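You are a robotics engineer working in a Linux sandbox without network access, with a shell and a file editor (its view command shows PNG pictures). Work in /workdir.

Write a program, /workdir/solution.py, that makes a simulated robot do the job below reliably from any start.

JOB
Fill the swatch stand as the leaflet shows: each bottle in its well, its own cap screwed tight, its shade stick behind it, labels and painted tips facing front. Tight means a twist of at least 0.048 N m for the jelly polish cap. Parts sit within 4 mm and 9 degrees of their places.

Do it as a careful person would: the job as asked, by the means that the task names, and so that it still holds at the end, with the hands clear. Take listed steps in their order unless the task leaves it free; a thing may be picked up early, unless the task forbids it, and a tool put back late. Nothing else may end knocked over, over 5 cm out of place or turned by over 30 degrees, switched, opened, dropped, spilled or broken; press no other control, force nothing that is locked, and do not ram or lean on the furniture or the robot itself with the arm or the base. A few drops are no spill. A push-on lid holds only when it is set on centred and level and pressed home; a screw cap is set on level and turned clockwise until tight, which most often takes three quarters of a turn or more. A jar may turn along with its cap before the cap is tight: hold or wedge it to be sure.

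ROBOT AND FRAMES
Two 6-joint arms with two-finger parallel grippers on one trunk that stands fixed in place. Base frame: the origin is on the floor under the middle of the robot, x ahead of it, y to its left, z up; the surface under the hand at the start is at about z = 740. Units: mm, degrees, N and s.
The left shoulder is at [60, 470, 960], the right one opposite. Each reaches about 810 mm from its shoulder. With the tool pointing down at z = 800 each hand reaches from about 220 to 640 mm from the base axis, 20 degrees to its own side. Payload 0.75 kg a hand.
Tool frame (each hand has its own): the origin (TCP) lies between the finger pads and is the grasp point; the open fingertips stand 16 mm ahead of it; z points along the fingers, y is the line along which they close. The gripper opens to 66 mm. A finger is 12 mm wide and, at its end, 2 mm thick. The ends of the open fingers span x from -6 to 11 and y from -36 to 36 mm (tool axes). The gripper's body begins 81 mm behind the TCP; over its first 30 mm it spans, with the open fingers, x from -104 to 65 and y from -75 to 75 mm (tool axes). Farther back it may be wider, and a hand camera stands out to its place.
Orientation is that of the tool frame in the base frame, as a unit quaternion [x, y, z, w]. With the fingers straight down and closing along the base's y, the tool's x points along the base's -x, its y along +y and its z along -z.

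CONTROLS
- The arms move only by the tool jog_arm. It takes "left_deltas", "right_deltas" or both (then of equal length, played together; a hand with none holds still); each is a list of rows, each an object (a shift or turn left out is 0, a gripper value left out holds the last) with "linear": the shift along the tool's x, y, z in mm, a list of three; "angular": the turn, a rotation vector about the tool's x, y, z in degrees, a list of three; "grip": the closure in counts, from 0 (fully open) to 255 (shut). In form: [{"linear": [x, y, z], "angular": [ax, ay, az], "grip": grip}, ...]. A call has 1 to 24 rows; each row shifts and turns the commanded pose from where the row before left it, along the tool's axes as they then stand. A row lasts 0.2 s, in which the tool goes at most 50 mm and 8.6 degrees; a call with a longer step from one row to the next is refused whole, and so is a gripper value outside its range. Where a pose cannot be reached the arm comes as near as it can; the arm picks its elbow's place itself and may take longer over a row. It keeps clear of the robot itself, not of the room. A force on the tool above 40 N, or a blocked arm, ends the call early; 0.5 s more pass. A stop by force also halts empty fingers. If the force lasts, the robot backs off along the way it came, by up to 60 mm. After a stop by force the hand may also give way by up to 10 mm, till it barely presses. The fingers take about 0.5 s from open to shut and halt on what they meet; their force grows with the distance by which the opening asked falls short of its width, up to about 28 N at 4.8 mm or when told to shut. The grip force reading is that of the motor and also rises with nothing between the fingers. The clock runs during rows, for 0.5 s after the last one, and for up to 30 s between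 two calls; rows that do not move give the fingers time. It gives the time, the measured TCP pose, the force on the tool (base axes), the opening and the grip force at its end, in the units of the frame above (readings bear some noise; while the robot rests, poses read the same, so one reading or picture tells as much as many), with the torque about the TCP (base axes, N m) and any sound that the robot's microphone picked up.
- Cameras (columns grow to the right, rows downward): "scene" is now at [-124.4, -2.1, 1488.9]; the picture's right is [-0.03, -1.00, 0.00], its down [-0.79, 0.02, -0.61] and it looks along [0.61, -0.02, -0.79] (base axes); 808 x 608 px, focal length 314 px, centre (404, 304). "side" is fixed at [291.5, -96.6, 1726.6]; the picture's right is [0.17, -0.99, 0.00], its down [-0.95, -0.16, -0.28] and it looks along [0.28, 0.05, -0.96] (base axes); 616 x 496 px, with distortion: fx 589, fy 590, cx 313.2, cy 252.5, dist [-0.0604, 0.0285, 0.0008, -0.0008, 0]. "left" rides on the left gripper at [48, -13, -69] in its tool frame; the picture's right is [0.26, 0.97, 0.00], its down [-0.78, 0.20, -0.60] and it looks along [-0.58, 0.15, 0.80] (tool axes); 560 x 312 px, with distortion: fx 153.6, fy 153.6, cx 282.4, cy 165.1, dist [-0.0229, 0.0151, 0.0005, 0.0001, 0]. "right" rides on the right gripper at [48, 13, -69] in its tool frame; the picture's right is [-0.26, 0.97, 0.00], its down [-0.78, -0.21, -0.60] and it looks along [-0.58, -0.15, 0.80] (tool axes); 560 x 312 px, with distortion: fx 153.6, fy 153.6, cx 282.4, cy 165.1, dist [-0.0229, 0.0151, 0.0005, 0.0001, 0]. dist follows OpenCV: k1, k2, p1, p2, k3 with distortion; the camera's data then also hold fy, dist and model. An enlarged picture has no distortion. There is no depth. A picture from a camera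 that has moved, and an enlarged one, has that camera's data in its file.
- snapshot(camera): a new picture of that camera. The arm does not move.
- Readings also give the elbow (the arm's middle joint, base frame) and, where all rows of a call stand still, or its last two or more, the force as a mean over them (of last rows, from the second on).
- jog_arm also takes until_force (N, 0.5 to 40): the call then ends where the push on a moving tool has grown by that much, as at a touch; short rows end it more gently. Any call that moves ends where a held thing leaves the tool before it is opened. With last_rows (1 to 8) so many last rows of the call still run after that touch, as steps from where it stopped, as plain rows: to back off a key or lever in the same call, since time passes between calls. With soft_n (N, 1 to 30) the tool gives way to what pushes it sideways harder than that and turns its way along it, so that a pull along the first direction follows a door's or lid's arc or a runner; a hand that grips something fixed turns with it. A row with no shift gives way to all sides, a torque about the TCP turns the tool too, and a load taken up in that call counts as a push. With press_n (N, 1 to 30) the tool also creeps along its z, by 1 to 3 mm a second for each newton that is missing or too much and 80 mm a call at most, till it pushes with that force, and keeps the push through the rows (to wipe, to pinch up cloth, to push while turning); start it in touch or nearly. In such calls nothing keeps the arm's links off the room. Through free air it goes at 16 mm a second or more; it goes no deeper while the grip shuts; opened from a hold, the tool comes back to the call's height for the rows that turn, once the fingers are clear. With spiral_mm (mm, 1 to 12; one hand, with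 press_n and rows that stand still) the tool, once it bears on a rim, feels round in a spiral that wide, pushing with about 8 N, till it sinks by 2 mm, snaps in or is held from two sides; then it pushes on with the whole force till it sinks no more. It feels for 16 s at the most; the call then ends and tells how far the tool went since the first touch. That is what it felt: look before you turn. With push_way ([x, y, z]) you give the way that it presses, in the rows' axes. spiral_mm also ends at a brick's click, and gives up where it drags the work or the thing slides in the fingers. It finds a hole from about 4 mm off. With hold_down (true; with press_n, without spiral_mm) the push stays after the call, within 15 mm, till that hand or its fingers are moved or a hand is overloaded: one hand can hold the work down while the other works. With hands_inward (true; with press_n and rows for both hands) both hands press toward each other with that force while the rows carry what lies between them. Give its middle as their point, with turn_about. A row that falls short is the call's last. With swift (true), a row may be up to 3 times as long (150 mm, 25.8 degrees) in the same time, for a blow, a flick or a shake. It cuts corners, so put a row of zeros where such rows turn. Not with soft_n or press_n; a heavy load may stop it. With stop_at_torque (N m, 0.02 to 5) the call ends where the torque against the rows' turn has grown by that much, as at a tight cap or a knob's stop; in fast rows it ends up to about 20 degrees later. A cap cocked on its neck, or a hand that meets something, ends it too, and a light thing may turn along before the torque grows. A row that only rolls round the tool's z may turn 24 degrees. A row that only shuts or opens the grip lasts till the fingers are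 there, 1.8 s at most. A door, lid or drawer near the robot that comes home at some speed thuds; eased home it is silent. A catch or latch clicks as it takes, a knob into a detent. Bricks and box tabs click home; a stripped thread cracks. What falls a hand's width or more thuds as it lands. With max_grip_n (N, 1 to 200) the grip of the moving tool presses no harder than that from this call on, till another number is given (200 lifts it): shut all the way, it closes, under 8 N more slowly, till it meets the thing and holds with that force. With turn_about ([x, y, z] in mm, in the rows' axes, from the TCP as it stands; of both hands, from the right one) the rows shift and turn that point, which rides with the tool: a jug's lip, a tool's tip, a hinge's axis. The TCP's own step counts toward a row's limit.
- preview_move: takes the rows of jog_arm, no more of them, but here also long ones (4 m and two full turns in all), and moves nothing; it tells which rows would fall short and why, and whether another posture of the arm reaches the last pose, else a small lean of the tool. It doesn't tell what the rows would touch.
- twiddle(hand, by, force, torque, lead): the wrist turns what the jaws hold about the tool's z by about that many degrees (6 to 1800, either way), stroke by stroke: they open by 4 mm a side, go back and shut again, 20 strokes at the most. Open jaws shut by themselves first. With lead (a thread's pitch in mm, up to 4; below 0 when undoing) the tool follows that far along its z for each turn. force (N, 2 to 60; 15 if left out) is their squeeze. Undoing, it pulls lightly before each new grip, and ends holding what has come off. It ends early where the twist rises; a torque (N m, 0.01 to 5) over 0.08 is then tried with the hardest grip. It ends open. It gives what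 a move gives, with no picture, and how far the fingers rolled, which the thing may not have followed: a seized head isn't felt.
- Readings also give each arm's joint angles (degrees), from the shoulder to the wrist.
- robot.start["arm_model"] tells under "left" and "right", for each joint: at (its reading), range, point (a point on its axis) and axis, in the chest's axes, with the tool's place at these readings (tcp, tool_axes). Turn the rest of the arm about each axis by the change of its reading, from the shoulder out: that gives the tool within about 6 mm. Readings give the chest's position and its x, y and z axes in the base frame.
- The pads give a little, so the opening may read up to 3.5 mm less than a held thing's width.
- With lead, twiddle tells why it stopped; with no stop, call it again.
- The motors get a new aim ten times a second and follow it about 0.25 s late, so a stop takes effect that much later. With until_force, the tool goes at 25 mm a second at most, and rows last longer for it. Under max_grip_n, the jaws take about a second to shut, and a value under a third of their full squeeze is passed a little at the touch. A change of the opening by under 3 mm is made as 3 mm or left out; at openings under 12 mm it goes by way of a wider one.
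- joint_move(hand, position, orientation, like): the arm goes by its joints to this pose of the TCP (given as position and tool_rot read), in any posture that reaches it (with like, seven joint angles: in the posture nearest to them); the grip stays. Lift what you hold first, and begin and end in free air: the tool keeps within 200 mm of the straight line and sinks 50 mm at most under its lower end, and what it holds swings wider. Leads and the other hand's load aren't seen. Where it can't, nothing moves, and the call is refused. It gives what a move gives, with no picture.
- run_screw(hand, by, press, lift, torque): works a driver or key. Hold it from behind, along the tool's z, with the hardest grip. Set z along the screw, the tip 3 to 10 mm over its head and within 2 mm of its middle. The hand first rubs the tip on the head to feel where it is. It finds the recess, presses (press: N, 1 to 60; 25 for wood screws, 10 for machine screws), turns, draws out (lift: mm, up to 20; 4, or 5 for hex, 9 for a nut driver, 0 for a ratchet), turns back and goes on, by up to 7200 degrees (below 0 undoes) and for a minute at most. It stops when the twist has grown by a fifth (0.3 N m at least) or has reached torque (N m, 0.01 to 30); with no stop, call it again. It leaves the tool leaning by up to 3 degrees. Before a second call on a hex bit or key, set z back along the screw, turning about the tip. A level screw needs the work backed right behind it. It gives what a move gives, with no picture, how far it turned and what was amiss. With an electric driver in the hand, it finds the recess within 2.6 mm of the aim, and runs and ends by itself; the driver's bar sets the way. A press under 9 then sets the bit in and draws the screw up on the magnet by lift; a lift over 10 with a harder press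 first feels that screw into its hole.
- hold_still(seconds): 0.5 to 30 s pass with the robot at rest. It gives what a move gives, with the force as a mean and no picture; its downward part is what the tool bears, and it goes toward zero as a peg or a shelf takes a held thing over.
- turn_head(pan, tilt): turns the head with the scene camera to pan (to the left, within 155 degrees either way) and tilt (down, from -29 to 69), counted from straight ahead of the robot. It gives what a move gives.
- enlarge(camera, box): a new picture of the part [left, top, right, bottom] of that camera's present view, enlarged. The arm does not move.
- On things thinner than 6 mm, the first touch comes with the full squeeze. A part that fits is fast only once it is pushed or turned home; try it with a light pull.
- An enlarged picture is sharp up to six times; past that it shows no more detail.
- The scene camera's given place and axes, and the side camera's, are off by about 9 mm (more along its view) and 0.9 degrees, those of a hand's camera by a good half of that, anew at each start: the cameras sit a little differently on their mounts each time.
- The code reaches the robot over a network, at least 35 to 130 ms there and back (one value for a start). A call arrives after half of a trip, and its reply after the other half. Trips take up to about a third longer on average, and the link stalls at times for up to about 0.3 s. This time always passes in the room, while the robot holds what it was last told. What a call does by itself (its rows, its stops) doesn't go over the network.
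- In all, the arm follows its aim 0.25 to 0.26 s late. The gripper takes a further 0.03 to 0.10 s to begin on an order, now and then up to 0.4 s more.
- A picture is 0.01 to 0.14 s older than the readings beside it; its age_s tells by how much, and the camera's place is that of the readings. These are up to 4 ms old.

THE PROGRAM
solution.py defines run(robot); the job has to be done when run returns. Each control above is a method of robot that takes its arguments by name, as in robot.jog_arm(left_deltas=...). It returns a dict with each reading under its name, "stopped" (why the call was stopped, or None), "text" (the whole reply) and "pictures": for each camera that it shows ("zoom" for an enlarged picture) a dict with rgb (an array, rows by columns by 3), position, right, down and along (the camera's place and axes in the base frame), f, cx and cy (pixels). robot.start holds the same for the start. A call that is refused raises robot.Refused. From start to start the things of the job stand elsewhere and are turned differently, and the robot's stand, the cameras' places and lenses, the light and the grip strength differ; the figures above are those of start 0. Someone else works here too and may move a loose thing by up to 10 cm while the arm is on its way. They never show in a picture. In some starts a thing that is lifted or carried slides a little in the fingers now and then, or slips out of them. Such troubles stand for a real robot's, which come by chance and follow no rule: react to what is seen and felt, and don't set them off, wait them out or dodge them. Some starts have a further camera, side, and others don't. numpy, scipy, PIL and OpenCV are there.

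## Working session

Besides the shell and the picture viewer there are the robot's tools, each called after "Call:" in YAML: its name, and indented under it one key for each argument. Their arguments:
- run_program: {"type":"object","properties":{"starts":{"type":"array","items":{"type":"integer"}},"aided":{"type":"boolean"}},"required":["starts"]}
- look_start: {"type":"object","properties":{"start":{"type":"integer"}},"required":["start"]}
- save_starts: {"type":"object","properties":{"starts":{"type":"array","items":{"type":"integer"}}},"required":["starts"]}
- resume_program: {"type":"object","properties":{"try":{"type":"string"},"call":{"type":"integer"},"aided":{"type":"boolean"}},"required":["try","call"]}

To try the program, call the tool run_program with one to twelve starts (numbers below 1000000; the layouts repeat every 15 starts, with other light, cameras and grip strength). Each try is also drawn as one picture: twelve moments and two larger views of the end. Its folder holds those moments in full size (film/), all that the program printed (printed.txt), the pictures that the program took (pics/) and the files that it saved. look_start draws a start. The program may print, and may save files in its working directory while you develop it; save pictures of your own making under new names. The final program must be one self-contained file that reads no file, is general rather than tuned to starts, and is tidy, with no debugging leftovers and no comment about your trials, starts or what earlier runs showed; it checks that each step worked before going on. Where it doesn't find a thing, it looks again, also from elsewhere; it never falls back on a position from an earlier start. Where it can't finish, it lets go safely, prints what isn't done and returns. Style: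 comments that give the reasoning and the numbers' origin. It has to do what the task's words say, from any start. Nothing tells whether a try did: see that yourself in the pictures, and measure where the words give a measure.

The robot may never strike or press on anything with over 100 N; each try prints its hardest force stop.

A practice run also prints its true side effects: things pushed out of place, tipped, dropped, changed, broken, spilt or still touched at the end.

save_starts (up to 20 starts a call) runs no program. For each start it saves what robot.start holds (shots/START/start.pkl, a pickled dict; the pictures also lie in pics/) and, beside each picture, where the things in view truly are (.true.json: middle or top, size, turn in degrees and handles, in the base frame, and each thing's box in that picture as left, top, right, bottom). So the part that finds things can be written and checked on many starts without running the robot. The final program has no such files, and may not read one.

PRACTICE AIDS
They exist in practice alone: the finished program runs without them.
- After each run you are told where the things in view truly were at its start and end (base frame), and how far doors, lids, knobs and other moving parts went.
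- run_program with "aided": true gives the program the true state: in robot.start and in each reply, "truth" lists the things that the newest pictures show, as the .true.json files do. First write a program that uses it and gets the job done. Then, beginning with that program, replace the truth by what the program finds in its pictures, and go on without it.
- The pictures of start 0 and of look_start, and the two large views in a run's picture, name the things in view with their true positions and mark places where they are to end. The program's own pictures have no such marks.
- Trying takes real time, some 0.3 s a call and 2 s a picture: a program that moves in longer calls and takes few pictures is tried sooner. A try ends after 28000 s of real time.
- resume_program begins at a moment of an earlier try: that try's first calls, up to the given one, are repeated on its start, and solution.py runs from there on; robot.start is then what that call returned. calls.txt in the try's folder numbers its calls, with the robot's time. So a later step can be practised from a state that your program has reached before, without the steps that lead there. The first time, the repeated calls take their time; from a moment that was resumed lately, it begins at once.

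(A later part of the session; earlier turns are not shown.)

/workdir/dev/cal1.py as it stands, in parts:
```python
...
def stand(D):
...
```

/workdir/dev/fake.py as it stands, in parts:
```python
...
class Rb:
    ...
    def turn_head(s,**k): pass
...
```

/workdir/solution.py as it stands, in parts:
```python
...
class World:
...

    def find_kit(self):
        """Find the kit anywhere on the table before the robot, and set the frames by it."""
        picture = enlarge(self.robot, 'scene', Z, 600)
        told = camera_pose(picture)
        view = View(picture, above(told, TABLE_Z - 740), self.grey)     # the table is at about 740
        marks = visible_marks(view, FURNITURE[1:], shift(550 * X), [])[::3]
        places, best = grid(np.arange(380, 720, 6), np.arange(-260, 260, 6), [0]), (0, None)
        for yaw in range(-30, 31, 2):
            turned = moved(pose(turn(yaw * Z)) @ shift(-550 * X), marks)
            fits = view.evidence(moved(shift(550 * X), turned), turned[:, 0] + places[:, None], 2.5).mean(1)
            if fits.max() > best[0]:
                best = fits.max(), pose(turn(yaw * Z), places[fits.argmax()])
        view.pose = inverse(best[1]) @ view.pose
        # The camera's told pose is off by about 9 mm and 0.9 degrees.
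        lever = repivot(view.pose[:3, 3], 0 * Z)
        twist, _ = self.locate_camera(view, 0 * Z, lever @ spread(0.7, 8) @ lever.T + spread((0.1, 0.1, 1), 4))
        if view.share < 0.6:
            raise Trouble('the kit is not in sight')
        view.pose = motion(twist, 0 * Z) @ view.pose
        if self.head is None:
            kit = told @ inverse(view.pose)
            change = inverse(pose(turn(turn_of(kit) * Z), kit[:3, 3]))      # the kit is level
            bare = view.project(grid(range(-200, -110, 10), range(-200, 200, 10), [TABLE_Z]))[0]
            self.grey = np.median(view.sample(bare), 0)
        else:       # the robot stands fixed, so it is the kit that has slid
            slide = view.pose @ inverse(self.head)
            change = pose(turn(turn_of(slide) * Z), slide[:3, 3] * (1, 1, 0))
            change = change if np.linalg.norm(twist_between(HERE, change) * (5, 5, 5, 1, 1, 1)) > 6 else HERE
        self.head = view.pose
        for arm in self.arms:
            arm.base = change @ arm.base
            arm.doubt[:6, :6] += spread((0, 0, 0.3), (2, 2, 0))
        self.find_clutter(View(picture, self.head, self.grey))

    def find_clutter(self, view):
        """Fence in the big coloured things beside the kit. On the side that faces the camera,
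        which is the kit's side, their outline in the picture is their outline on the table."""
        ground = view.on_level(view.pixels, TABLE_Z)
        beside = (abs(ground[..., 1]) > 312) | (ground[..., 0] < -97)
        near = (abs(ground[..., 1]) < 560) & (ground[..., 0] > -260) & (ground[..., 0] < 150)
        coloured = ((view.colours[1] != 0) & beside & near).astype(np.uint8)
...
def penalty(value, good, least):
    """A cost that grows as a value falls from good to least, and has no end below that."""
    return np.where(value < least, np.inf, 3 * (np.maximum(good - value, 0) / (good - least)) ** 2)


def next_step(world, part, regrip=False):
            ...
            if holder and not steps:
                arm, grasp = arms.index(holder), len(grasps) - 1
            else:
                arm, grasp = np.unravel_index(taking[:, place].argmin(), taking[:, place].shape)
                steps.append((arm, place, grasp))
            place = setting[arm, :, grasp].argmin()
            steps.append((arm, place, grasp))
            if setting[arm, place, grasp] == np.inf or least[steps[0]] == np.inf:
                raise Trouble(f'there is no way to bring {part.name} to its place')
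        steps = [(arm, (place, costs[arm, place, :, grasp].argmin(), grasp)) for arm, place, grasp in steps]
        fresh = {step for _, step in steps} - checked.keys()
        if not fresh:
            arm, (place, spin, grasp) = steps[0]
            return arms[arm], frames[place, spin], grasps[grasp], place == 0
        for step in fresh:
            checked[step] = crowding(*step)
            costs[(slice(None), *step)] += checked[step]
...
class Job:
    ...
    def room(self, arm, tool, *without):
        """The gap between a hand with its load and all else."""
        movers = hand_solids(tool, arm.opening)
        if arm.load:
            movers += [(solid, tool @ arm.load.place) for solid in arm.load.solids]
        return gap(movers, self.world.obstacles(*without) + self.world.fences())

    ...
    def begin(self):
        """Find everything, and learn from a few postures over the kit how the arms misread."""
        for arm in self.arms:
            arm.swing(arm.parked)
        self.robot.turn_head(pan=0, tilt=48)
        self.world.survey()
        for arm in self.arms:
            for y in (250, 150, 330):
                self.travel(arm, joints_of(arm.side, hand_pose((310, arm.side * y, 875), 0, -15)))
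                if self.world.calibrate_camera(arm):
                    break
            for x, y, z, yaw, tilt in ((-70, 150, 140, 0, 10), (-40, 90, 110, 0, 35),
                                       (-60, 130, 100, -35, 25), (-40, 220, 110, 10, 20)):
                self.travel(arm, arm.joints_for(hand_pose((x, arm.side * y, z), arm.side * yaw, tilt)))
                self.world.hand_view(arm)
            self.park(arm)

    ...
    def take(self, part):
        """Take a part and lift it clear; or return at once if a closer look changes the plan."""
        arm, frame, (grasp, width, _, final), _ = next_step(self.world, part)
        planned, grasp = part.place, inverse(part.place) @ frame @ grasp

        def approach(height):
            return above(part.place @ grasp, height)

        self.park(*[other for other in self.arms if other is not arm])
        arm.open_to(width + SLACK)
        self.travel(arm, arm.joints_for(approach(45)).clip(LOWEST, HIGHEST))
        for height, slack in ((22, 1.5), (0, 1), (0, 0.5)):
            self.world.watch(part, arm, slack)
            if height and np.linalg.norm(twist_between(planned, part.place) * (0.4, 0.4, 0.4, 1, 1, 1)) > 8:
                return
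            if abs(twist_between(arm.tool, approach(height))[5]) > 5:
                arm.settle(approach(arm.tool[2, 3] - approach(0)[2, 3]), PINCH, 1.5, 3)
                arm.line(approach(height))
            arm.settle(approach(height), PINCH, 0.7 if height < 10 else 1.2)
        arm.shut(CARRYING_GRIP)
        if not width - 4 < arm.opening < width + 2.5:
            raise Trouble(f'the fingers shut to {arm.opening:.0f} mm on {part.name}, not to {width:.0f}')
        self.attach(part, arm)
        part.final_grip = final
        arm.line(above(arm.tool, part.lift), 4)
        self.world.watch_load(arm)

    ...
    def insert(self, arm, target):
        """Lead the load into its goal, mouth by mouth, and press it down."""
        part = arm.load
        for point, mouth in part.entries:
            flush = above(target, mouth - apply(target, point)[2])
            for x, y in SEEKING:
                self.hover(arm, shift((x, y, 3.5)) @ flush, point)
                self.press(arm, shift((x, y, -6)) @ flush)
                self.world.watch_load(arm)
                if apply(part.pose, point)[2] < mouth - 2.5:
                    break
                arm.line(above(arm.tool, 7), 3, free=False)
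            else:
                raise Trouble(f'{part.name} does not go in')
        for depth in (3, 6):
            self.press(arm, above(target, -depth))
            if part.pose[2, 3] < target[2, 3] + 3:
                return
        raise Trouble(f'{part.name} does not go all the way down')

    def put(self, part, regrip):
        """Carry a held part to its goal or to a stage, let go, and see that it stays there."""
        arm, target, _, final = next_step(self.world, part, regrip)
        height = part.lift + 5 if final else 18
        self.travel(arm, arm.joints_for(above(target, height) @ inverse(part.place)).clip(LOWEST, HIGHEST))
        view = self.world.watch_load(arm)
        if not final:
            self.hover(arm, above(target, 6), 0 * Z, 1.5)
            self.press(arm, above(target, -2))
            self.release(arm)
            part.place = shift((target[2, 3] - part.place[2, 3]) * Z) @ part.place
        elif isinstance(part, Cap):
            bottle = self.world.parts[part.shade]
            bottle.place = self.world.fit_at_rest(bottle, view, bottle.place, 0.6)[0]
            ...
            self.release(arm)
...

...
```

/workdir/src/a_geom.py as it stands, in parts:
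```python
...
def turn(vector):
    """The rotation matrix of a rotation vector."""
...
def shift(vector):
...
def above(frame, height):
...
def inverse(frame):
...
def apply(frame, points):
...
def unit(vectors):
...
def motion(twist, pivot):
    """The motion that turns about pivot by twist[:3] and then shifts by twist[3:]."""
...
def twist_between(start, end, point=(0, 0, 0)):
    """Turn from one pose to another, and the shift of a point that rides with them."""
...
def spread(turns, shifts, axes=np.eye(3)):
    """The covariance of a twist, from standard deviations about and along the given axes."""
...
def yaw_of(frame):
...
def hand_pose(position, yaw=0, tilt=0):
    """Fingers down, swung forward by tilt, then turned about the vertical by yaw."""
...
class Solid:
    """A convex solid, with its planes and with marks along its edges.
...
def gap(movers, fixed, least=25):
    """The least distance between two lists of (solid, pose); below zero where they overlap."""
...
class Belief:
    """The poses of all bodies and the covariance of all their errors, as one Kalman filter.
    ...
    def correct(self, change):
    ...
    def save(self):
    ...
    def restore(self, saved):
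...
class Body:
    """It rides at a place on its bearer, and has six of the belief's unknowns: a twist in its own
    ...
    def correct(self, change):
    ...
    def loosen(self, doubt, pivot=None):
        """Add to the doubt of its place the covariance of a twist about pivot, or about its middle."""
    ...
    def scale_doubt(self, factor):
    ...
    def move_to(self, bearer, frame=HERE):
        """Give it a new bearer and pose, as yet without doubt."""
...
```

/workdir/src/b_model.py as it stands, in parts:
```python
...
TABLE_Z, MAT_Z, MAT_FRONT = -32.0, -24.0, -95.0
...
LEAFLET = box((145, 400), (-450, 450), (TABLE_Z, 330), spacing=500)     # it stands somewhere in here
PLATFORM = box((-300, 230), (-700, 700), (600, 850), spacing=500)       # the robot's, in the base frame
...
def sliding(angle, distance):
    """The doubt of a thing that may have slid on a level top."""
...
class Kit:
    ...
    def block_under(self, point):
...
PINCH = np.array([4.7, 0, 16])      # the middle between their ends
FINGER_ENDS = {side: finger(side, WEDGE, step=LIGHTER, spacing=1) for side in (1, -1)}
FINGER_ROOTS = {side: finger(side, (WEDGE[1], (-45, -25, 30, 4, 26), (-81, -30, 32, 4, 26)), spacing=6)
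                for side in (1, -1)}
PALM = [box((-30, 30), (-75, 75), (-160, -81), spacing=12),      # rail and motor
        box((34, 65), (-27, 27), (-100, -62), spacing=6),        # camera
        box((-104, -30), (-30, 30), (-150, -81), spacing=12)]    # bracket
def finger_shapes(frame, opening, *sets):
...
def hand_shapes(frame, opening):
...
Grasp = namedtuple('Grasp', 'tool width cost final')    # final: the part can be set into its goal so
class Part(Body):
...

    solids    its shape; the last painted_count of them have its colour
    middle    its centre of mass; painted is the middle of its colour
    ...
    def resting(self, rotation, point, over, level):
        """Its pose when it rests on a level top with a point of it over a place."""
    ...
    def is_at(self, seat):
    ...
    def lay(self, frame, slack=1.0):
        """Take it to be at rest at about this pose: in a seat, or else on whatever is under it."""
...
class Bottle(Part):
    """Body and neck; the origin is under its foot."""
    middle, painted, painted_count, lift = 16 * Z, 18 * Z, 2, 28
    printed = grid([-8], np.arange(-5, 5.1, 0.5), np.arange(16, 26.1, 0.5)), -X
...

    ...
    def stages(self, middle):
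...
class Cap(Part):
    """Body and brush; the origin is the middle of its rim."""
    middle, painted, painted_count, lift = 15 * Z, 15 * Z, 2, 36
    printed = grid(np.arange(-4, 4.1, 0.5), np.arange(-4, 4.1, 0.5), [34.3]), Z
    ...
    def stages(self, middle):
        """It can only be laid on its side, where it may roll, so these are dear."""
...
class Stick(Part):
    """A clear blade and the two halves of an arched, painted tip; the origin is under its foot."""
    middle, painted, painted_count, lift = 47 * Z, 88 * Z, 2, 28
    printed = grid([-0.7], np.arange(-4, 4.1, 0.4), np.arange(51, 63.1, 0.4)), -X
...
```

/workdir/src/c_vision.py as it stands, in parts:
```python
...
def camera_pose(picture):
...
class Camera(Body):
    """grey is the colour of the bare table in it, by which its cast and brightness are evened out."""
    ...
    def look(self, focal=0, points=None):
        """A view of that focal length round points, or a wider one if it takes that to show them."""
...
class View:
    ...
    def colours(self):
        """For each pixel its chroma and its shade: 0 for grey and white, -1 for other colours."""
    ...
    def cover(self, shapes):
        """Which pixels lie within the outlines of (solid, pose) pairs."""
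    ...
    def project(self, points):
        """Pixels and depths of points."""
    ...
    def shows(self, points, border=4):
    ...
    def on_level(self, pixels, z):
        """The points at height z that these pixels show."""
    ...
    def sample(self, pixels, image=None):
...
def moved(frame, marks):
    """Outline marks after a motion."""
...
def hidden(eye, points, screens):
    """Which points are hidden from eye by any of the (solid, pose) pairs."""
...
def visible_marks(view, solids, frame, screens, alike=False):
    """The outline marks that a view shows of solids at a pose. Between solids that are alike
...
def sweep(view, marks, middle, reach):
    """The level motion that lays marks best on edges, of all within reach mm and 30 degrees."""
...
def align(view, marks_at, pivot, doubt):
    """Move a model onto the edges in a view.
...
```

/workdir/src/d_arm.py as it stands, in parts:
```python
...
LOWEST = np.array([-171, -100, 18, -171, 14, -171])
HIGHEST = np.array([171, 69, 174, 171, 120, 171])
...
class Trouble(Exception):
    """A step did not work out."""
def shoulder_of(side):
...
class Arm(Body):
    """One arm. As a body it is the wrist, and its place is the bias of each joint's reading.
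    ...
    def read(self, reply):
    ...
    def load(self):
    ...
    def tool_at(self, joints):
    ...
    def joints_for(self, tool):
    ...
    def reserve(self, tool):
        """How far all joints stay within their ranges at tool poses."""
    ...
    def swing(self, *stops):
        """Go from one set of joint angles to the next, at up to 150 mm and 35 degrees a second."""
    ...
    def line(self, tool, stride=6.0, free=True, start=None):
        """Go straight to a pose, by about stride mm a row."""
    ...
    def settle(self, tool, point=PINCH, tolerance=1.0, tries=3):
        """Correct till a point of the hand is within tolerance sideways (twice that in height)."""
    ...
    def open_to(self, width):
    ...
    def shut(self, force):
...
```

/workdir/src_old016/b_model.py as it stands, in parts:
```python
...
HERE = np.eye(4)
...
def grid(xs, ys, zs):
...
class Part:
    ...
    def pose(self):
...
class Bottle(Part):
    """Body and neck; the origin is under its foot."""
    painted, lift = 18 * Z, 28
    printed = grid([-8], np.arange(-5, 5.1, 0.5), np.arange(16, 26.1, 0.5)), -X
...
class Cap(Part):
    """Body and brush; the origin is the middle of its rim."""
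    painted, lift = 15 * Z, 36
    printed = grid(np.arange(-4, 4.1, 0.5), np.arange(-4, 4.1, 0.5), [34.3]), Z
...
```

```bash
cd /workdir; cat > src/e_world.py <<'E'


# --------------------------------------------------------------------------------------
# What the robot knows of the table, and how it looks at it
# --------------------------------------------------------------------------------------
FLIP = pose(turn(180 * Z))
FOUND, GOOD, SURE = 0.35, 0.65, 0.8     # merits (0 to 1) with which a thing counts as found, and so on
CLOSE = 230         # the focal length at which a hand's camera shows a whole part and the stand
INK = 0.15          # strokes at least this deep are print
CREEP = spread(0.2, 0.15)       # how far a part may move from one look to the next
# Doubts of a part's place in the hand, in the tool's axes: just taken, and after a slide. The pads
# leave it freest to turn about the line along which they close.
TAKEN, SLID = ((1.5, 3, 1.5), (1.5, 1, 1.5)), ((3, 7, 3), (3, 0.7, 3))


class World:
    def __init__(self, robot):
        self.belief = Belief()
        self.arms = [Arm(robot, self.belief, name) for name in ('left', 'right')]
        self.head = Camera(robot, 'scene', self.belief, HERE)
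        self.kit = kit = Kit(self.belief)
        bottles = [Bottle(kit, shade) for shade in range(6)]
        self.parts = (bottles + [Cap(kit, shade, bottles[shade]) for shade in range(6)]
                      + [Stick(kit, shade) for shade in range(6)])
        self.clutter = []

    def obstacles(self, *without):
        """(solid, pose) of the blocks and of the parts that are not in a hand."""
        bodies = self.kit.blocks + [part for part in self.parts if part.at_rest]
        return [shape for body in bodies if body not in without for shape in body.shapes]

    def fences(self):
        """(solid, pose) of what else the hands have to keep off."""
        return [(solid, HERE) for solid in self.clutter + [LEAFLET]] + [(PLATFORM, self.arms[0].base.pose)]

    def screens(self, view, *without):
        """(solid, pose) of all that may be in a view's way."""
        screens = self.obstacles(*without)
        for arm in self.arms:
            screens += finger_shapes(arm.tool, arm.hand.opening, FINGER_ENDS, FINGER_ROOTS)
            if arm.camera is not view.camera:
                screens += [(solid, arm.tool) for solid in PALM]
            if arm.load and arm.load not in without:
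                screens += arm.load.shapes
        return screens

    # ---- learning from a view
    def fit(self, view, body):
        """Lay a body's outline onto a view's edges, and correct the belief by that. Gives the
        share of the outline that was found."""
        belief, frame, eye = self.belief, body.pose, view.pose
        before, pivot = belief.save(), apply(frame, body.middle)
        rates = body.rates(pivot) - view.camera.rates(pivot)
        doubt = rates @ belief.doubt @ rates.T + spread(0.002, 0.005)
        gain = belief.doubt @ rates.T @ np.linalg.inv(doubt)

        def take_in(twist):
            for _ in range(2):      # the second time for what is not linear
                seen = eye @ inverse(view.pose) @ body.pose
                belief.correct(gain @ twist_between(seen, motion(twist, pivot) @ frame, body.middle))

        def marks_at(twist):
            take_in(twist)
            screens = self.screens(view, *[body] * (body in self.parts))
            marks = moved(eye @ inverse(view.pose), body.marks(view, screens))
            belief.restore(before)
            return marks

        twist, doubt_after, share = align(view, marks_at, pivot, doubt)
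        take_in(twist)
        belief.doubt -= gain @ (doubt - doubt_after) @ gain.T
        return share

    def choose(self, trials, least=FOUND):
        """Go through trials, each of which changes the belief and yields a merit, till one is sure.
        The best one's belief is kept and its merit given; none below least counts."""
        before = self.belief.save()
        best, kept = 0.0, before
        for merit in trials:
            if merit > max(best, least):
                best, kept = merit, self.belief.save()
            self.belief.restore(before)
            if best >= SURE:
                break
        self.belief.restore(kept)
        return best

    def locate(self, view):
        """Learn from the blocks' outlines where the camera is and where they are. The block that
        shows most goes first. Gives the share found of each block that is in view."""
        def trials(block):
            block.loosen(sliding(0.02, 0.1) * (block is not self.kit.mat))
            yield self.fit(view, block)
            block.loosen(sliding(1.5, 5))       # it was shoved, or the camera is far off
            view.camera.bearer.loosen(spread(0.6, 3))
            yield 0.85 * self.fit(view, block)

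        screens = self.screens(view)
        counts = {block: len(block.marks(view, screens)) for block in self.kit.loose}
        return {block: self.choose(trials(block), 0.45)
                for block in sorted(counts, key=counts.get, reverse=True) if counts[block] >= 15}

    def hand_view(self, arm, part=None):
        """Look with a hand's camera, at a part and what is below it if one is given."""
        if part:
            corners = np.vstack([apply(frame, solid.corners) for solid, frame in part.shapes])
            view = arm.camera.look(CLOSE, np.vstack([corners, corners - 20 * Z]))
        else:
            view = arm.camera.look()
        self.locate(view)
        return view

    # ---- the kit
    def find_kit(self):
        """Find the kit anywhere on the table before the robot, and set the frame by it."""
        head, view = self.head, self.head.look(600)
        told = camera_pose(view.picture)
        neck = Body(self.belief, shift((-550, 0, TABLE_Z - 740)) @ told)    # the table is at about 740
E
python - <<'E'
s=open('/workdir/src/e_world.py').read()
s=s[:s.index('    def find_kit(self):')]
s=s.replace("self.head = Camera(robot, 'scene', self.belief, HERE)","self.head = Body(self.belief)\n        self.eye = Camera(robot, 'scene', self.head, HERE)")
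s+='''    def find_kit(self):
        """Find the kit anywhere on the table before the robot, and set the frame by it."""
        view = self.eye.look(600)
        told = camera_pose(view.picture)
        self.head.move_to(self.belief, shift((-550, 0, TABLE_Z - 740)) @ told)      # the table is at about 740
        marks = visible_marks(view, [block.solids[0] for block in self.kit.loose], HERE, [])
        self.head.move_to(self.belief, inverse(sweep(view, marks, 0 * Z, 210)) @ self.head.pose)
        self.head.loosen(spread(0.7, 8))        # the camera's told pose is off by about that
        self.head.loosen(sliding(1, 4), 0 * Z)
        for block in self.kit.loose[1:]:
            block.loosen(sliding(0.3, 1))
        shares = self.locate(view)
        if min(shares.get(block, 0) for block in self.kit.loose[:2]) < 0.5:
            raise Trouble('the kit is not in sight')
        kit = told @ inverse(view.pose)
        for arm in self.arms:
            arm.base.move_to(self.belief, inverse(pose(turn(yaw_of(kit) * Z), kit[:3, 3])))     # the kit is level
            arm.base.loosen(spread((0.2, 0.2, 1), 15), 0 * Z)
        bare = view.project(grid(range(-200, -110, 10), range(-200, 200, 10), [TABLE_Z]))[0]
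        self.eye.grey = np.median(view.sample(bare), 0)

    def find_blocks(self, view):
        """See that the blocks are where they were, and search round any that is not."""
        def trials(block):
            marks = visible_marks(view, block.solids + block.patches, block.pose, [])
            block.move_to(block.bearer, sweep(view, marks, apply(block.pose, block.middle), 110) @ block.pose)
            block.loosen(sliding(1.5, 3))
            yield self.fit(view, block)

        for block, share in self.locate(view).items():
            if share < 0.5:
                self.choose(trials(block), GOOD)

    def find_clutter(self, view):
        """Fence in the big coloured things beside the kit. On the side that faces the camera,
        which is the kit's side, their outline in the picture is their outline on the table."""
        ground = view.on_level(view.pixels, TABLE_Z)
        beside = (abs(ground[..., 1]) > 312) | (ground[..., 0] < MAT_FRONT - 2)
        near = (abs(ground[..., 1]) < 560) & (ground[..., 0] > -260) & (ground[..., 0] < 150)
        coloured = ((view.colours[1] != 0) & beside & near).astype(np.uint8)
        coloured = cv2.morphologyEx(coloured, cv2.MORPH_OPEN, np.ones((17, 17)))    # 27 mm: no part
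        count, labels = cv2.connectedComponents(coloured)
        self.clutter = []
        for label in range(1, count):
            outline = cv2.convexHull(ground[labels == label][:, :2].astype(np.float32))
            outline = cv2.approxPolyDP(outline, 2, True)[:, 0]
            self.clutter.append(Solid([(x, y, z) for x, y in outline for z in (TABLE_Z, 60)], spacing=6))

    def calibrate_camera(self, arm):
        """Find the camera's true place on the hand from the fingers' outlines at three openings,
        and the table's colour. The hand must be over the bare table."""
        def trials():
            arm.camera.loosen(spread(1.0, (4, 4, 8), arm.camera.pose[:3, :3]))
            shares = []
            for width in (66, 40, 20):
                arm.open_to(width)
                view = arm.camera.look(340, apply(arm.tool, [5 * Z]))
                shares.append(self.fit(view, arm.hand))
                if width == 66:
                    grey = np.percentile(view.picture['rgb'].reshape(-1, 3), 75, axis=0)
            arm.camera.grey = grey
            arm.camera.scale_doubt(0)
            yield min(shares)

        return self.choose(trials(), GOOD)

    # ---- judging a part's pose
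    def ink(self, part, view, frame):
        """How deep the strokes are where a part's number should be (0 to 1); None if out of sight."""
        points, eye = apply(frame, part.printed[0]), view.pose[:3, 3]
        if (unit(eye - points[0]) @ frame[:3, :3] @ part.printed[1] < 0.3 or not view.shows(points).all()
                or hidden(eye, points, self.screens(view, part)).mean() > 0.3):
            return None
        values = view.sample(view.project(points)[0]).mean(1)
        picture = values.reshape(len(np.unique(part.printed[0][:, 1])), -1)
        paper = cv2.morphologyEx(picture, cv2.MORPH_CLOSE, np.ones((7, 7)))
        return float(np.percentile(1 - picture / np.maximum(paper, 1), 85))

    def read_label(self, part, view):
        """A bottle has the same outline from behind: turn its pose round if the label says so."""
        if isinstance(part, Bottle) and not part.is_at(part.goal):
            front, back = self.ink(part, view, part.pose), self.ink(part, view, part.pose @ FLIP)
            if front is not None and front < INK or back is not None and back > INK:
                part.lay(part.pose @ FLIP, 0.3)

    def paint(self, part, view, strict=False):
        """Where a view has a part's colour. The navy stand has the hue of Ice, but less chroma."""
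        chroma, shades = view.colours
        mask = shades == part.shade
        if strict and part.shade == 2:
            mask &= (chroma > 24) | ~view.cover(self.kit.stand.shapes)
        return mask.astype(np.float32)

    def rims(self, part, view, frame, screens):
        """Pixels 1.3 mm inside and outside of the outline of a part's painted solids."""
        marks = visible_marks(view, part.solids[-2:], frame, screens, True)
        pixels, normals = view.normals(marks)
        offsets = normals * 1.3 * view.focal / view.project(marks[:, :1])[1]
        return pixels - offsets, pixels + offsets

    def likeness(self, part, view, mask, frame):
        """How far (0 to 1) a view has a part's colour and number where a pose has them."""
        inside = self.rims(part, view, frame, self.screens(view, part))[0]
        if len(inside) < 20 or not view.shows(apply(frame, part.painted), 20):
            return 0.0
        likeness = view.sample(inside, mask).mean()
        if isinstance(part, Stick) or (isinstance(part, Cap) and not part.shade):
            inks = [ink for turned in (HERE, FLIP) if (ink := self.ink(part, view, frame @ turned)) is not None]
            likeness *= 0.4 if inks and max(inks) < INK else 1
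        return likeness

    def merit(self, part, view, mask):
        """Fit a part at rest to a view, and tell how sure it then is that it's there."""
        share = self.fit(view, part)
        self.read_label(part, view)
        # Grey is everywhere, so for a white part the outline counts twice.
        return share ** (1 if part.shade else 2) * self.likeness(part, view, mask, part.pose)

    # ---- searching for parts
    def unlike_surroundings(self, part, view, scale):
        """How far (0 to 1) each pixel stands out from the bare table, mat or block that it is on."""
        grey, result = view.image.mean(2), np.zeros(view.image.shape[:2], np.float32)
        taken = view.cover(self.screens(view, part, *self.kit.blocks) + [(solid, HERE) for solid in self.clutter])
        taken |= view.on_level(view.pixels, TABLE_Z)[..., 0] > LEAFLET.corners[:, 0].min()
        for block in self.kit.blocks[::-1]:
            region = view.cover(block.shapes) | (block is self.kit.table)
            bare = cv2.erode((region & ~taken).astype(np.float32), np.ones((int(5 * scale),) * 2))
            usual, share = (cv2.blur(image, (int(70 * scale),) * 2) for image in (grey * bare, bare))
            usual /= share + 1e-6
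            # On a dark top white is lighter; on a light one its shaded side is darker.
            result += bare * (np.where(usual > 110, abs(grey - usual), grey - usual) / 20).clip(0, 1)
            taken |= region
        return result

    def guesses(self, part, view, mask, rests):
        """The likeliest poses of a part in these rests, under the blobs of its colour that no other
        part explains."""
        scale = view.focal / np.linalg.norm(view.pose[:3, 3] - view.on_level(view.size / 2, MAT_Z))
        mask = mask * ~view.cover([shape for other in self.parts for shape in other.shapes
                                   if other is not part and other.shade == part.shade])
        if not part.shade:
            mask = mask * self.unlike_surroundings(part, view, scale)
        blobs = cv2.GaussianBlur(mask, (0, 0), 5 * scale) - cv2.blur(mask, (int(60 * scale),) * 2)
        peaks = np.argwhere((blobs > 0.15) & (blobs == cv2.dilate(blobs, np.ones((int(14 * scale),) * 2))))
        nudges = grid(range(-8, 9, 2), range(-8, 9, 2), [0])[:, None, :2] * scale
        fences, guesses = self.clutter + [LEAFLET], []
        for pixel, rest, block in product(peaks[np.argsort(-blobs[tuple(peaks.T)])][:10, ::-1],
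                                          rests, self.kit.blocks[:4]):
            height = apply(part.resting(rest, part.painted, Z, block.top), part.painted)[2]
            over = view.on_level(pixel, height)
            if self.kit.block_under(over) is not block or min(fence.distance(over) for fence in fences) < -5:
                continue
            tried = []
            for yaw in range(0, 180 if rest[2, 2] > 0.9 else 360, 15):
                frame = part.resting(turn(yaw * Z) @ rest, part.painted, over, block.top)
                inside, outside = self.rims(part, view, frame, [])
                if len(inside) >= 25:
                    fits = (view.sample(inside + nudges, mask) - view.sample(outside + nudges, mask)).mean(1)
                    nudge = view.on_level(pixel + nudges[fits.argmax(), 0], height) - over
                    tried.append((fits.max(), shift(nudge) @ frame))
            guesses += sorted(tried, key=lambda guess: -guess[0])[:3]
        return [frame for fit, frame in sorted(guesses, key=lambda guess: -guess[0])[:12] if fit > 0.15]

    def track(self, part, view):
        """Trials of a part at rest where it last was."""
        mask = self.paint(part, view)
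        part.loosen(CREEP)
        yield self.merit(part, view, mask)
        part.lay(part.pose, 1.6)
        yield 0.9 * self.merit(part, view, mask)

    def search(self, part, views, rests):
        """Trials of a part where it last was and in its free seats or, given rests, anywhere."""
        for view in views:
            mask = self.paint(part, view, True)
            if rests:
                guesses = self.guesses(part, view, mask, rests)
            else:
                if part.bearer and view.shows(apply(part.pose, part.painted), 20):
                    yield from self.track(part, view)
                guesses = [seat for seat in part.seat_poses if not any(other.is_at(seat) for other in self.parts)]
            for guess in guesses:
                if self.likeness(part, view, mask, guess) > FOUND:
                    part.lay(guess)
                    yield self.merit(part, view, mask)

    def find(self, parts, views):
        """Find parts in views, trying the likelier things first. White comes last, since it is
        told from its surroundings only once the rest is known. A part that was seen from near by
        to be in its place needs less to be believed there."""
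        merits = {}
        for part in sorted(parts, key=lambda part: not part.shade):
            placed = part.is_at(part.goal)
            merits[part] = self.choose(self.search(part, views, None), FOUND / (2 if placed else 1))
            if not merits[part]:
                part.move_to(None)
            elif placed and part.is_at(part.goal):
                merits[part] += 1
        for rests in (slice(1), slice(1, None)):
            for part in [part for part, merit in merits.items() if merit < GOOD]:
                least = max(merits[part] + 0.05, FOUND)
                merits[part] = self.choose(self.search(part, views, part.rests[rests]), least) or merits[part]
        return merits

    def survey(self):
        """Find the blocks and all loose parts with the head's camera; the arms must be parked.
        What is not on the mat or near it is looked for all round it."""
        view = self.eye.look(600)
        self.find_blocks(view)
        self.find_clutter(view)
        views, wanted = [], [part for part in self.parts if part.at_rest or not part.bearer]
        for places in (grid([20], (220, 0, -240), [0]), grid((-170, 20), (420, 150, -150, -420), [0])):
            for place in places:
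                views.append(self.eye.look(1600, [place]))
                self.locate(views[-1])
            self.find(wanted, views)
            wanted = [part for part in wanted if not part.bearer]
            if not wanted:
                break

    # ---- following a part from near by
    def watch(self, part, arm):
        """Look at a part at rest with a hand's camera, and correct its place."""
        view = self.hand_view(arm, part)
        if not self.choose(self.track(part, view)):
            raise Trouble(f'{part.name} is not where it was thought to be')
        return view

    def watch_load(self, arm):
        """Look at what a hand holds, and correct its place in the hand. Earlier looks count on,
        since they may have shown what is now hidden, unless a slide fits clearly better."""
        def trials():
            slid = spread(*SLID, arm.tool[:3, :3])
            for doubt, weight in ((CREEP, 1), (slid, 0.9), (9 * slid, 0.82)):
                part.loosen(doubt, apply(arm.tool, PINCH))
                yield weight * self.fit(view, part)

        part = arm.load
        view = self.hand_view(arm, part)
        if not self.choose(trials()):
            raise Trouble(f'{part.name} does not show in the {arm.name} hand')
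        return view
'''
open('/workdir/src/e_world.py','w').write(s)
s=open('/workdir/src/b_model.py').read()
s=s.replace("its shape; the last painted_count of them have its colour","its shape; the last two have its colour").replace("painted, painted_count, lift","painted, lift").replace("18 * Z, 2, 28","18 * Z, 28").replace("15 * Z, 2, 36","15 * Z, 36").replace("88 * Z, 2, 28","88 * Z, 28")
open('/workdir/src/b_model.py','w').write(s)
E
cat > src/f_plan.py <<'E'


# --------------------------------------------------------------------------------------
# Planning: which arm takes a part, how, and where it is handed on
# --------------------------------------------------------------------------------------
SLACK = 13          # how much wider than a part the fingers open
LEG = 4             # the cost of one more carry
HAND_CORNERS = np.vstack([apply(frame, solid.corners) for solid, frame in hand_shapes(HERE, 30)])


def penalty(value, good, least):
    """A cost that grows as a value falls from good to least, and has no end below that."""
    return np.where(value < least, np.inf, 3 * (np.maximum(good - value, 0) / (good - least)) ** 2)


def strain(arm, tools, least=0):
    """The cost of tool poses for an arm. The straighter its elbow, the less evenly it moves."""
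    return penalty(arm.reserve(tools), 16, least) + penalty(arm.joints_for(tools)[..., 2], 70, 14) * 1.5


def next_step(world, part):
    """The first step of the cheapest way to bring a part to its goal: the arm, the part's pose,
    the grasp, and whether that pose is the goal.

    Neither arm reaches all wells, and a turned part can't go in as it is taken, so a way may lead
    over stages. A step costs the more the nearer the arm comes to its joints' limits and the hand
    to other things; the latter is slow to work out, so that is done only along the way that
    looks best.
    """
    arms, mat = world.arms, world.kit.mat.pose
    holder = next((arm for arm in arms if arm.load is part), None)
    places = [(part.goal, 0)] + [(mat @ place, cost) for place, cost in part.stages(arms[0].base.pose[1, 3])]
    grasps = list(part.grasps)
    if holder:
        grasps.append(Grasp(inverse(part.place), holder.hand.opening, np.inf, part.final_grip))
    else:
        places.append((part.pose, np.inf))
    frames = np.array([place for place, _ in places])[:, None] @ np.array(part.spins)
    tools = frames[:, :, None] @ np.array([grasp.tool for grasp in grasps])
    place_costs, grasp_costs = np.array([cost for _, cost in places]), np.array([grasp.cost for grasp in grasps])
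    costs = np.array([strain(arm, tools) for arm in arms])          # arm, place, spin, grasp
    if holder:      # the grip as it has come out may go a little beyond the joints' reserve
        costs[..., -1] = [strain(arm, tools[:, :, -1], -2) for arm in arms]
    costs[:, (tools[..., 2, :3] @ HAND_CORNERS.T).min(-1) + tools[..., 2, 3] < TABLE_Z] = np.inf
    costs[:, 0, :, [not grasp.final for grasp in grasps]] = np.inf
    others, checked = world.obstacles(part) + world.fences(), {}

    def crowding(place, spin, grasp):
        room = gap(hand_shapes(tools[place, spin, grasp], grasps[grasp].width + SLACK), others)
        if place and place_costs[place] < np.inf:       # a stage has to be free of all but table and mat
            room = min(room, gap([(solid, frames[place, spin]) for solid in part.solids], others[2:]) - 3)
        return penalty(room, 10, -1 if holder and grasp == len(grasps) - 1 else 0)

    while True:
        least, values = costs.min(2), np.r_[0, np.full(len(places) - 1, np.inf)]
        for _ in range(3):
            setting = least + (values + place_costs)[:, None]
            taking = least + (setting.min(1) + grasp_costs + LEG)[:, None]
            values[1:] = taking.min((0, 2))[1:]
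        steps, place = [], len(places) - 1
        while place and len(steps) < 8:
            if holder and not steps:
                arm, grasp = arms.index(holder), len(grasps) - 1
            else:
                arm, grasp = np.unravel_index(taking[:, place].argmin(), taking[:, place].shape)
                steps.append((arm, place, grasp))
            place = setting[arm, :, grasp].argmin()
            steps.append((arm, place, grasp))
            if setting[arm, place, grasp] == np.inf or least[steps[0]] == np.inf:
                raise Trouble(f'there is no way to bring {part.name} to its place')
        steps = [(arm, (place, costs[arm, place, :, grasp].argmin(), grasp)) for arm, place, grasp in steps]
        fresh = {step for _, step in steps} - checked.keys()
        if not fresh:
            arm, (place, spin, grasp) = steps[0]
            return arms[arm], frames[place, spin], grasps[grasp], place == 0
        for step in fresh:
            checked[step] = crowding(*step)
            costs[(slice(None), *step)] += checked[step]
E
cat > src/g_work.py <<'E'


# --------------------------------------------------------------------------------------
# The work
# --------------------------------------------------------------------------------------
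CARRYING_GRIP = 24
# The pads slip on a cap at about 0.0075 N m for each newton of grip, so this grip tightens it to
# some twice what is asked, and to no more. A cap is taken as tight at half as much again as the
# 0.048 N m asked, which covers the noise of the reading.
TURNING_GRIP, TIGHT = 16, 0.072
# Where to aim when a part misses its hole.
SEEKING = [(0, 0), (0, 0), (0, 0), (-1.2, 0), (1.2, 0), (0, 1.2), (0, -1.2), (0, 0)]


def backed(tool, distance):
    """A tool pose drawn back and up by about that far."""
    return shift(distance * unit(1.5 * Z - tool[:3, 2])) @ tool


class Job:
    def __init__(self, robot):
        self.robot, self.world = robot, World(robot)
        self.arms, self.kit = self.world.arms, self.world.kit

    # ---- getting about
    def room(self, arm, tool):
        """The gap between a hand with its load and all else."""
        movers = hand_shapes(tool, arm.hand.opening)
        if arm.load:
            movers += [(solid, tool @ arm.load.place) for solid in arm.load.solids]
        return gap(movers, self.world.obstacles() + self.world.fences())

    def travel(self, arm, end):
        """Swing to a tool pose, rising on the way as far as is needed to clear everything."""
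        def raised(joints, height):
            tool = arm.tool_at(joints)
            tool = above(tool, max(height - tool[2, 3], 0))
            back = unit((apply(arm.base.pose, shoulder_of(arm.side)) - tool[:3, 3]) * (1, 1, 0))
            pulled = [arm.joints_for(shift(pull * back) @ tool) for pull in range(0, 60, 10)]
            return next((j for j in pulled if j[2] > min(joints[2], 35) - 1), pulled[-1]).clip(LOWEST, HIGHEST)

        def shortfall(stops):
            """How far the way falls short of a gap that widens to 18 mm away from its ends."""
            tools = [arm.tool_at(a + share * (b - a)) for a, b in zip([arm.joints] + stops, stops)
                     for share in np.linspace(0, 1, 2 + int(abs(b - a).max() / 3))]
            ends = [(tool[:3, 3], self.room(arm, tool)) for tool in (tools[0], tools[-1])]
            return max(min(18, *(room + 0.2 * np.linalg.norm(tool[:3, 3] - point) for point, room in ends))
                       - self.room(arm, tool) for tool in tools)

        end, best = arm.joints_for(end).clip(LOWEST, HIGHEST), (np.inf, None)
        for height in (None, 80, 110, 140, 180, 220):
            stops = [end]
            if height:
                stops = [raised(joints, height) for joints in (arm.joints, end)
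                         if arm.tool_at(joints)[2, 3] < height] + stops
            best = min(best, (shortfall(stops), stops), key=lambda way: way[0])
            if best[0] < 1.5:
                break
        arm.swing(*best[1])

    def park(self, but=None):
        """Take the arms aside, out of each other's way and of the head's view."""
        for arm in self.arms:
            if arm is not but and abs(arm.joints - arm.parked).max() > 8:
                self.travel(arm, arm.tool_at(arm.parked))

    def look_round(self):
        self.park()
        self.world.survey()

    def begin(self):
        """Find everything, and learn from a few postures over the kit how the arms misread."""
        for arm in self.arms:
            arm.swing(arm.parked)
        self.robot.turn_head(pan=0, tilt=48)
        self.world.find_kit()
        self.world.survey()
        for arm in self.arms:
            for y in (250, 150, 330):
                self.travel(arm, arm.base.pose @ hand_pose((310, arm.side * y, 875), 0, -15))
                if self.world.calibrate_camera(arm):
                    break
            for x, y, z, yaw, tilt in ((-70, 110, 140, 0, 10), (-40, 70, 110, 0, 35),
                                       (-60, 130, 100, -35, 25), (-40, 220, 110, 10, 20)):
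                self.travel(arm, hand_pose((x, arm.side * y, z), arm.side * yaw, tilt))
                self.world.hand_view(arm)
            self.park()

    # ---- taking and putting
    def take(self, part):
        """Take a part and lift it clear; or return at once if a closer look changes the plan."""
        arm, frame, grasp, _ = next_step(self.world, part)
        planned, tool = part.pose, inverse(part.pose) @ frame @ grasp.tool
        self.park(but=arm)
        arm.open_to(grasp.width + SLACK)
        self.travel(arm, backed(part.pose @ tool, 48))
        self.world.watch(part, arm)
        if np.linalg.norm(twist_between(planned, part.pose, part.middle) * (0.6, 0.6, 0.6, 1, 1, 1)) > 12:
            return
        arm.settle(backed(part.pose @ tool, 42), tolerance=6)
        for distance in (20, 7, 0):
            arm.line(backed(part.pose @ tool, distance))
            if distance != 7:
                self.world.watch(part, arm)
        arm.settle(part.pose @ tool, tolerance=1.3)
        arm.shut(CARRYING_GRIP)
        if not grasp.width - 4 < arm.hand.opening < grasp.width + 2.5:
            raise Trouble(f'the fingers shut to {arm.hand.opening:.0f} mm on {part.name}, not to {grasp.width:.0f}')
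        self.disturb(part.bearer)
        part.move_to(arm.hand, part.pose)
        part.loosen(spread(*TAKEN, arm.tool[:3, :3]), apply(arm.tool, PINCH))
        part.final_grip, part.tight = grasp.final, False
        arm.line(above(arm.tool, part.lift), 4)
        self.world.watch_load(arm)

    def disturb(self, block):
        """A block that has been pushed on may have slid."""
        if block in self.kit.loose[1:]:
            block.loosen(sliding(0.25, 0.8))

    def release(self, arm, frame):
        arm.load.lay(frame)
        arm.open_to(arm.hand.opening + SLACK)

    def lower(self, arm, frame, stride=3.0, free=True, start=None):
        """Bring the load to a pose. Where it meets something, each mm too far presses with 0.7 N."""
        back = inverse(arm.load.place)
        arm.line(frame @ back, stride, free, None if start is None else start @ back)

    def enter(self, arm, point, mouth):
        """Lead a point of the load into the mouth of its goal. It always comes from above, so that
        the joints keep moving the same way, and it is seen to have gone in."""
        def over(x, y, height):
            goal = part.goal
            return shift((x, y, mouth + height - apply(goal, point)[2])) @ goal

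        def offset():
            return apply(part.pose, point) - apply(over(0, 0, 0), point)

        part = arm.load
        for x, y in SEEKING:
            first = x + part.wipe[0]
            for _ in range(4):
                if offset()[2] < 8 or np.linalg.norm(offset()[:2]) > 5:
                    self.lower(arm, over(first, y, 12), 5)
                    self.world.watch_load(arm)
                self.lower(arm, over(first, y, 4))
                self.world.watch_load(arm)
                if np.linalg.norm(offset()[:2] - (first, y)) < 1.5:
                    break
            start = None
            for k, along in enumerate(part.wipe):
                aim = over(x + along, y, -4 - 0.5 * k - (len(part.wipe) == 1))
                self.lower(arm, aim, 2.5, False, start)
                start = aim
                if offset()[2] < -2:
                    break
            self.disturb(self.kit.stand)
            self.world.watch_load(arm)
            if offset()[2] < -2:
                return
            self.lower(arm, above(part.pose, 10), 4)
        raise Trouble(f'{part.name} does not go in')

    def insert(self, arm):
        """Lead the load into its goal, mouth by mouth, and press it down."""
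        part = arm.load
        for point, mouth in part.entries:
            self.enter(arm, point, mouth)
        for depth in (1, 4, 7):
            self.lower(arm, above(part.goal, -depth), 2.5, False)
            if part.pose[2, 3] < part.goal[2, 3] + 3.5:
                return
        raise Trouble(f'{part.name} does not go all the way down')

    def put(self, part):
        """Carry a held part to its goal or to a stage, let go, and see that it stays there."""
        arm, target, _, final = next_step(self.world, part)
        self.travel(arm, above(target, part.lift + 8 if final else 20) @ inverse(part.place))
        view = self.world.watch_load(arm)
        if final:
            if isinstance(part, Cap):
                self.world.choose(self.world.track(part.bottle, view))
            part.seats[0] = part.seats[0][0], part.seats[0][1]
            self.spin = inverse(part.goal) @ target
            self.insert(arm)
            self.release(arm, part.goal)
        else:
            for height in (10, 4):
                self.lower(arm, above(target, height))
                self.world.watch_load(arm)
            arm.settle(above(target, 4) @ inverse(part.place), apply(part.place, part.middle), 2.5)
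            self.lower(arm, above(target, -2), 2.5, False)
            self.release(arm, part.pose)
        arm.line(backed(arm.tool, 22))
        self.world.watch(part, arm)
        arm.line(backed(arm.tool, 26), 10)
E
```

```text
(no output)
```

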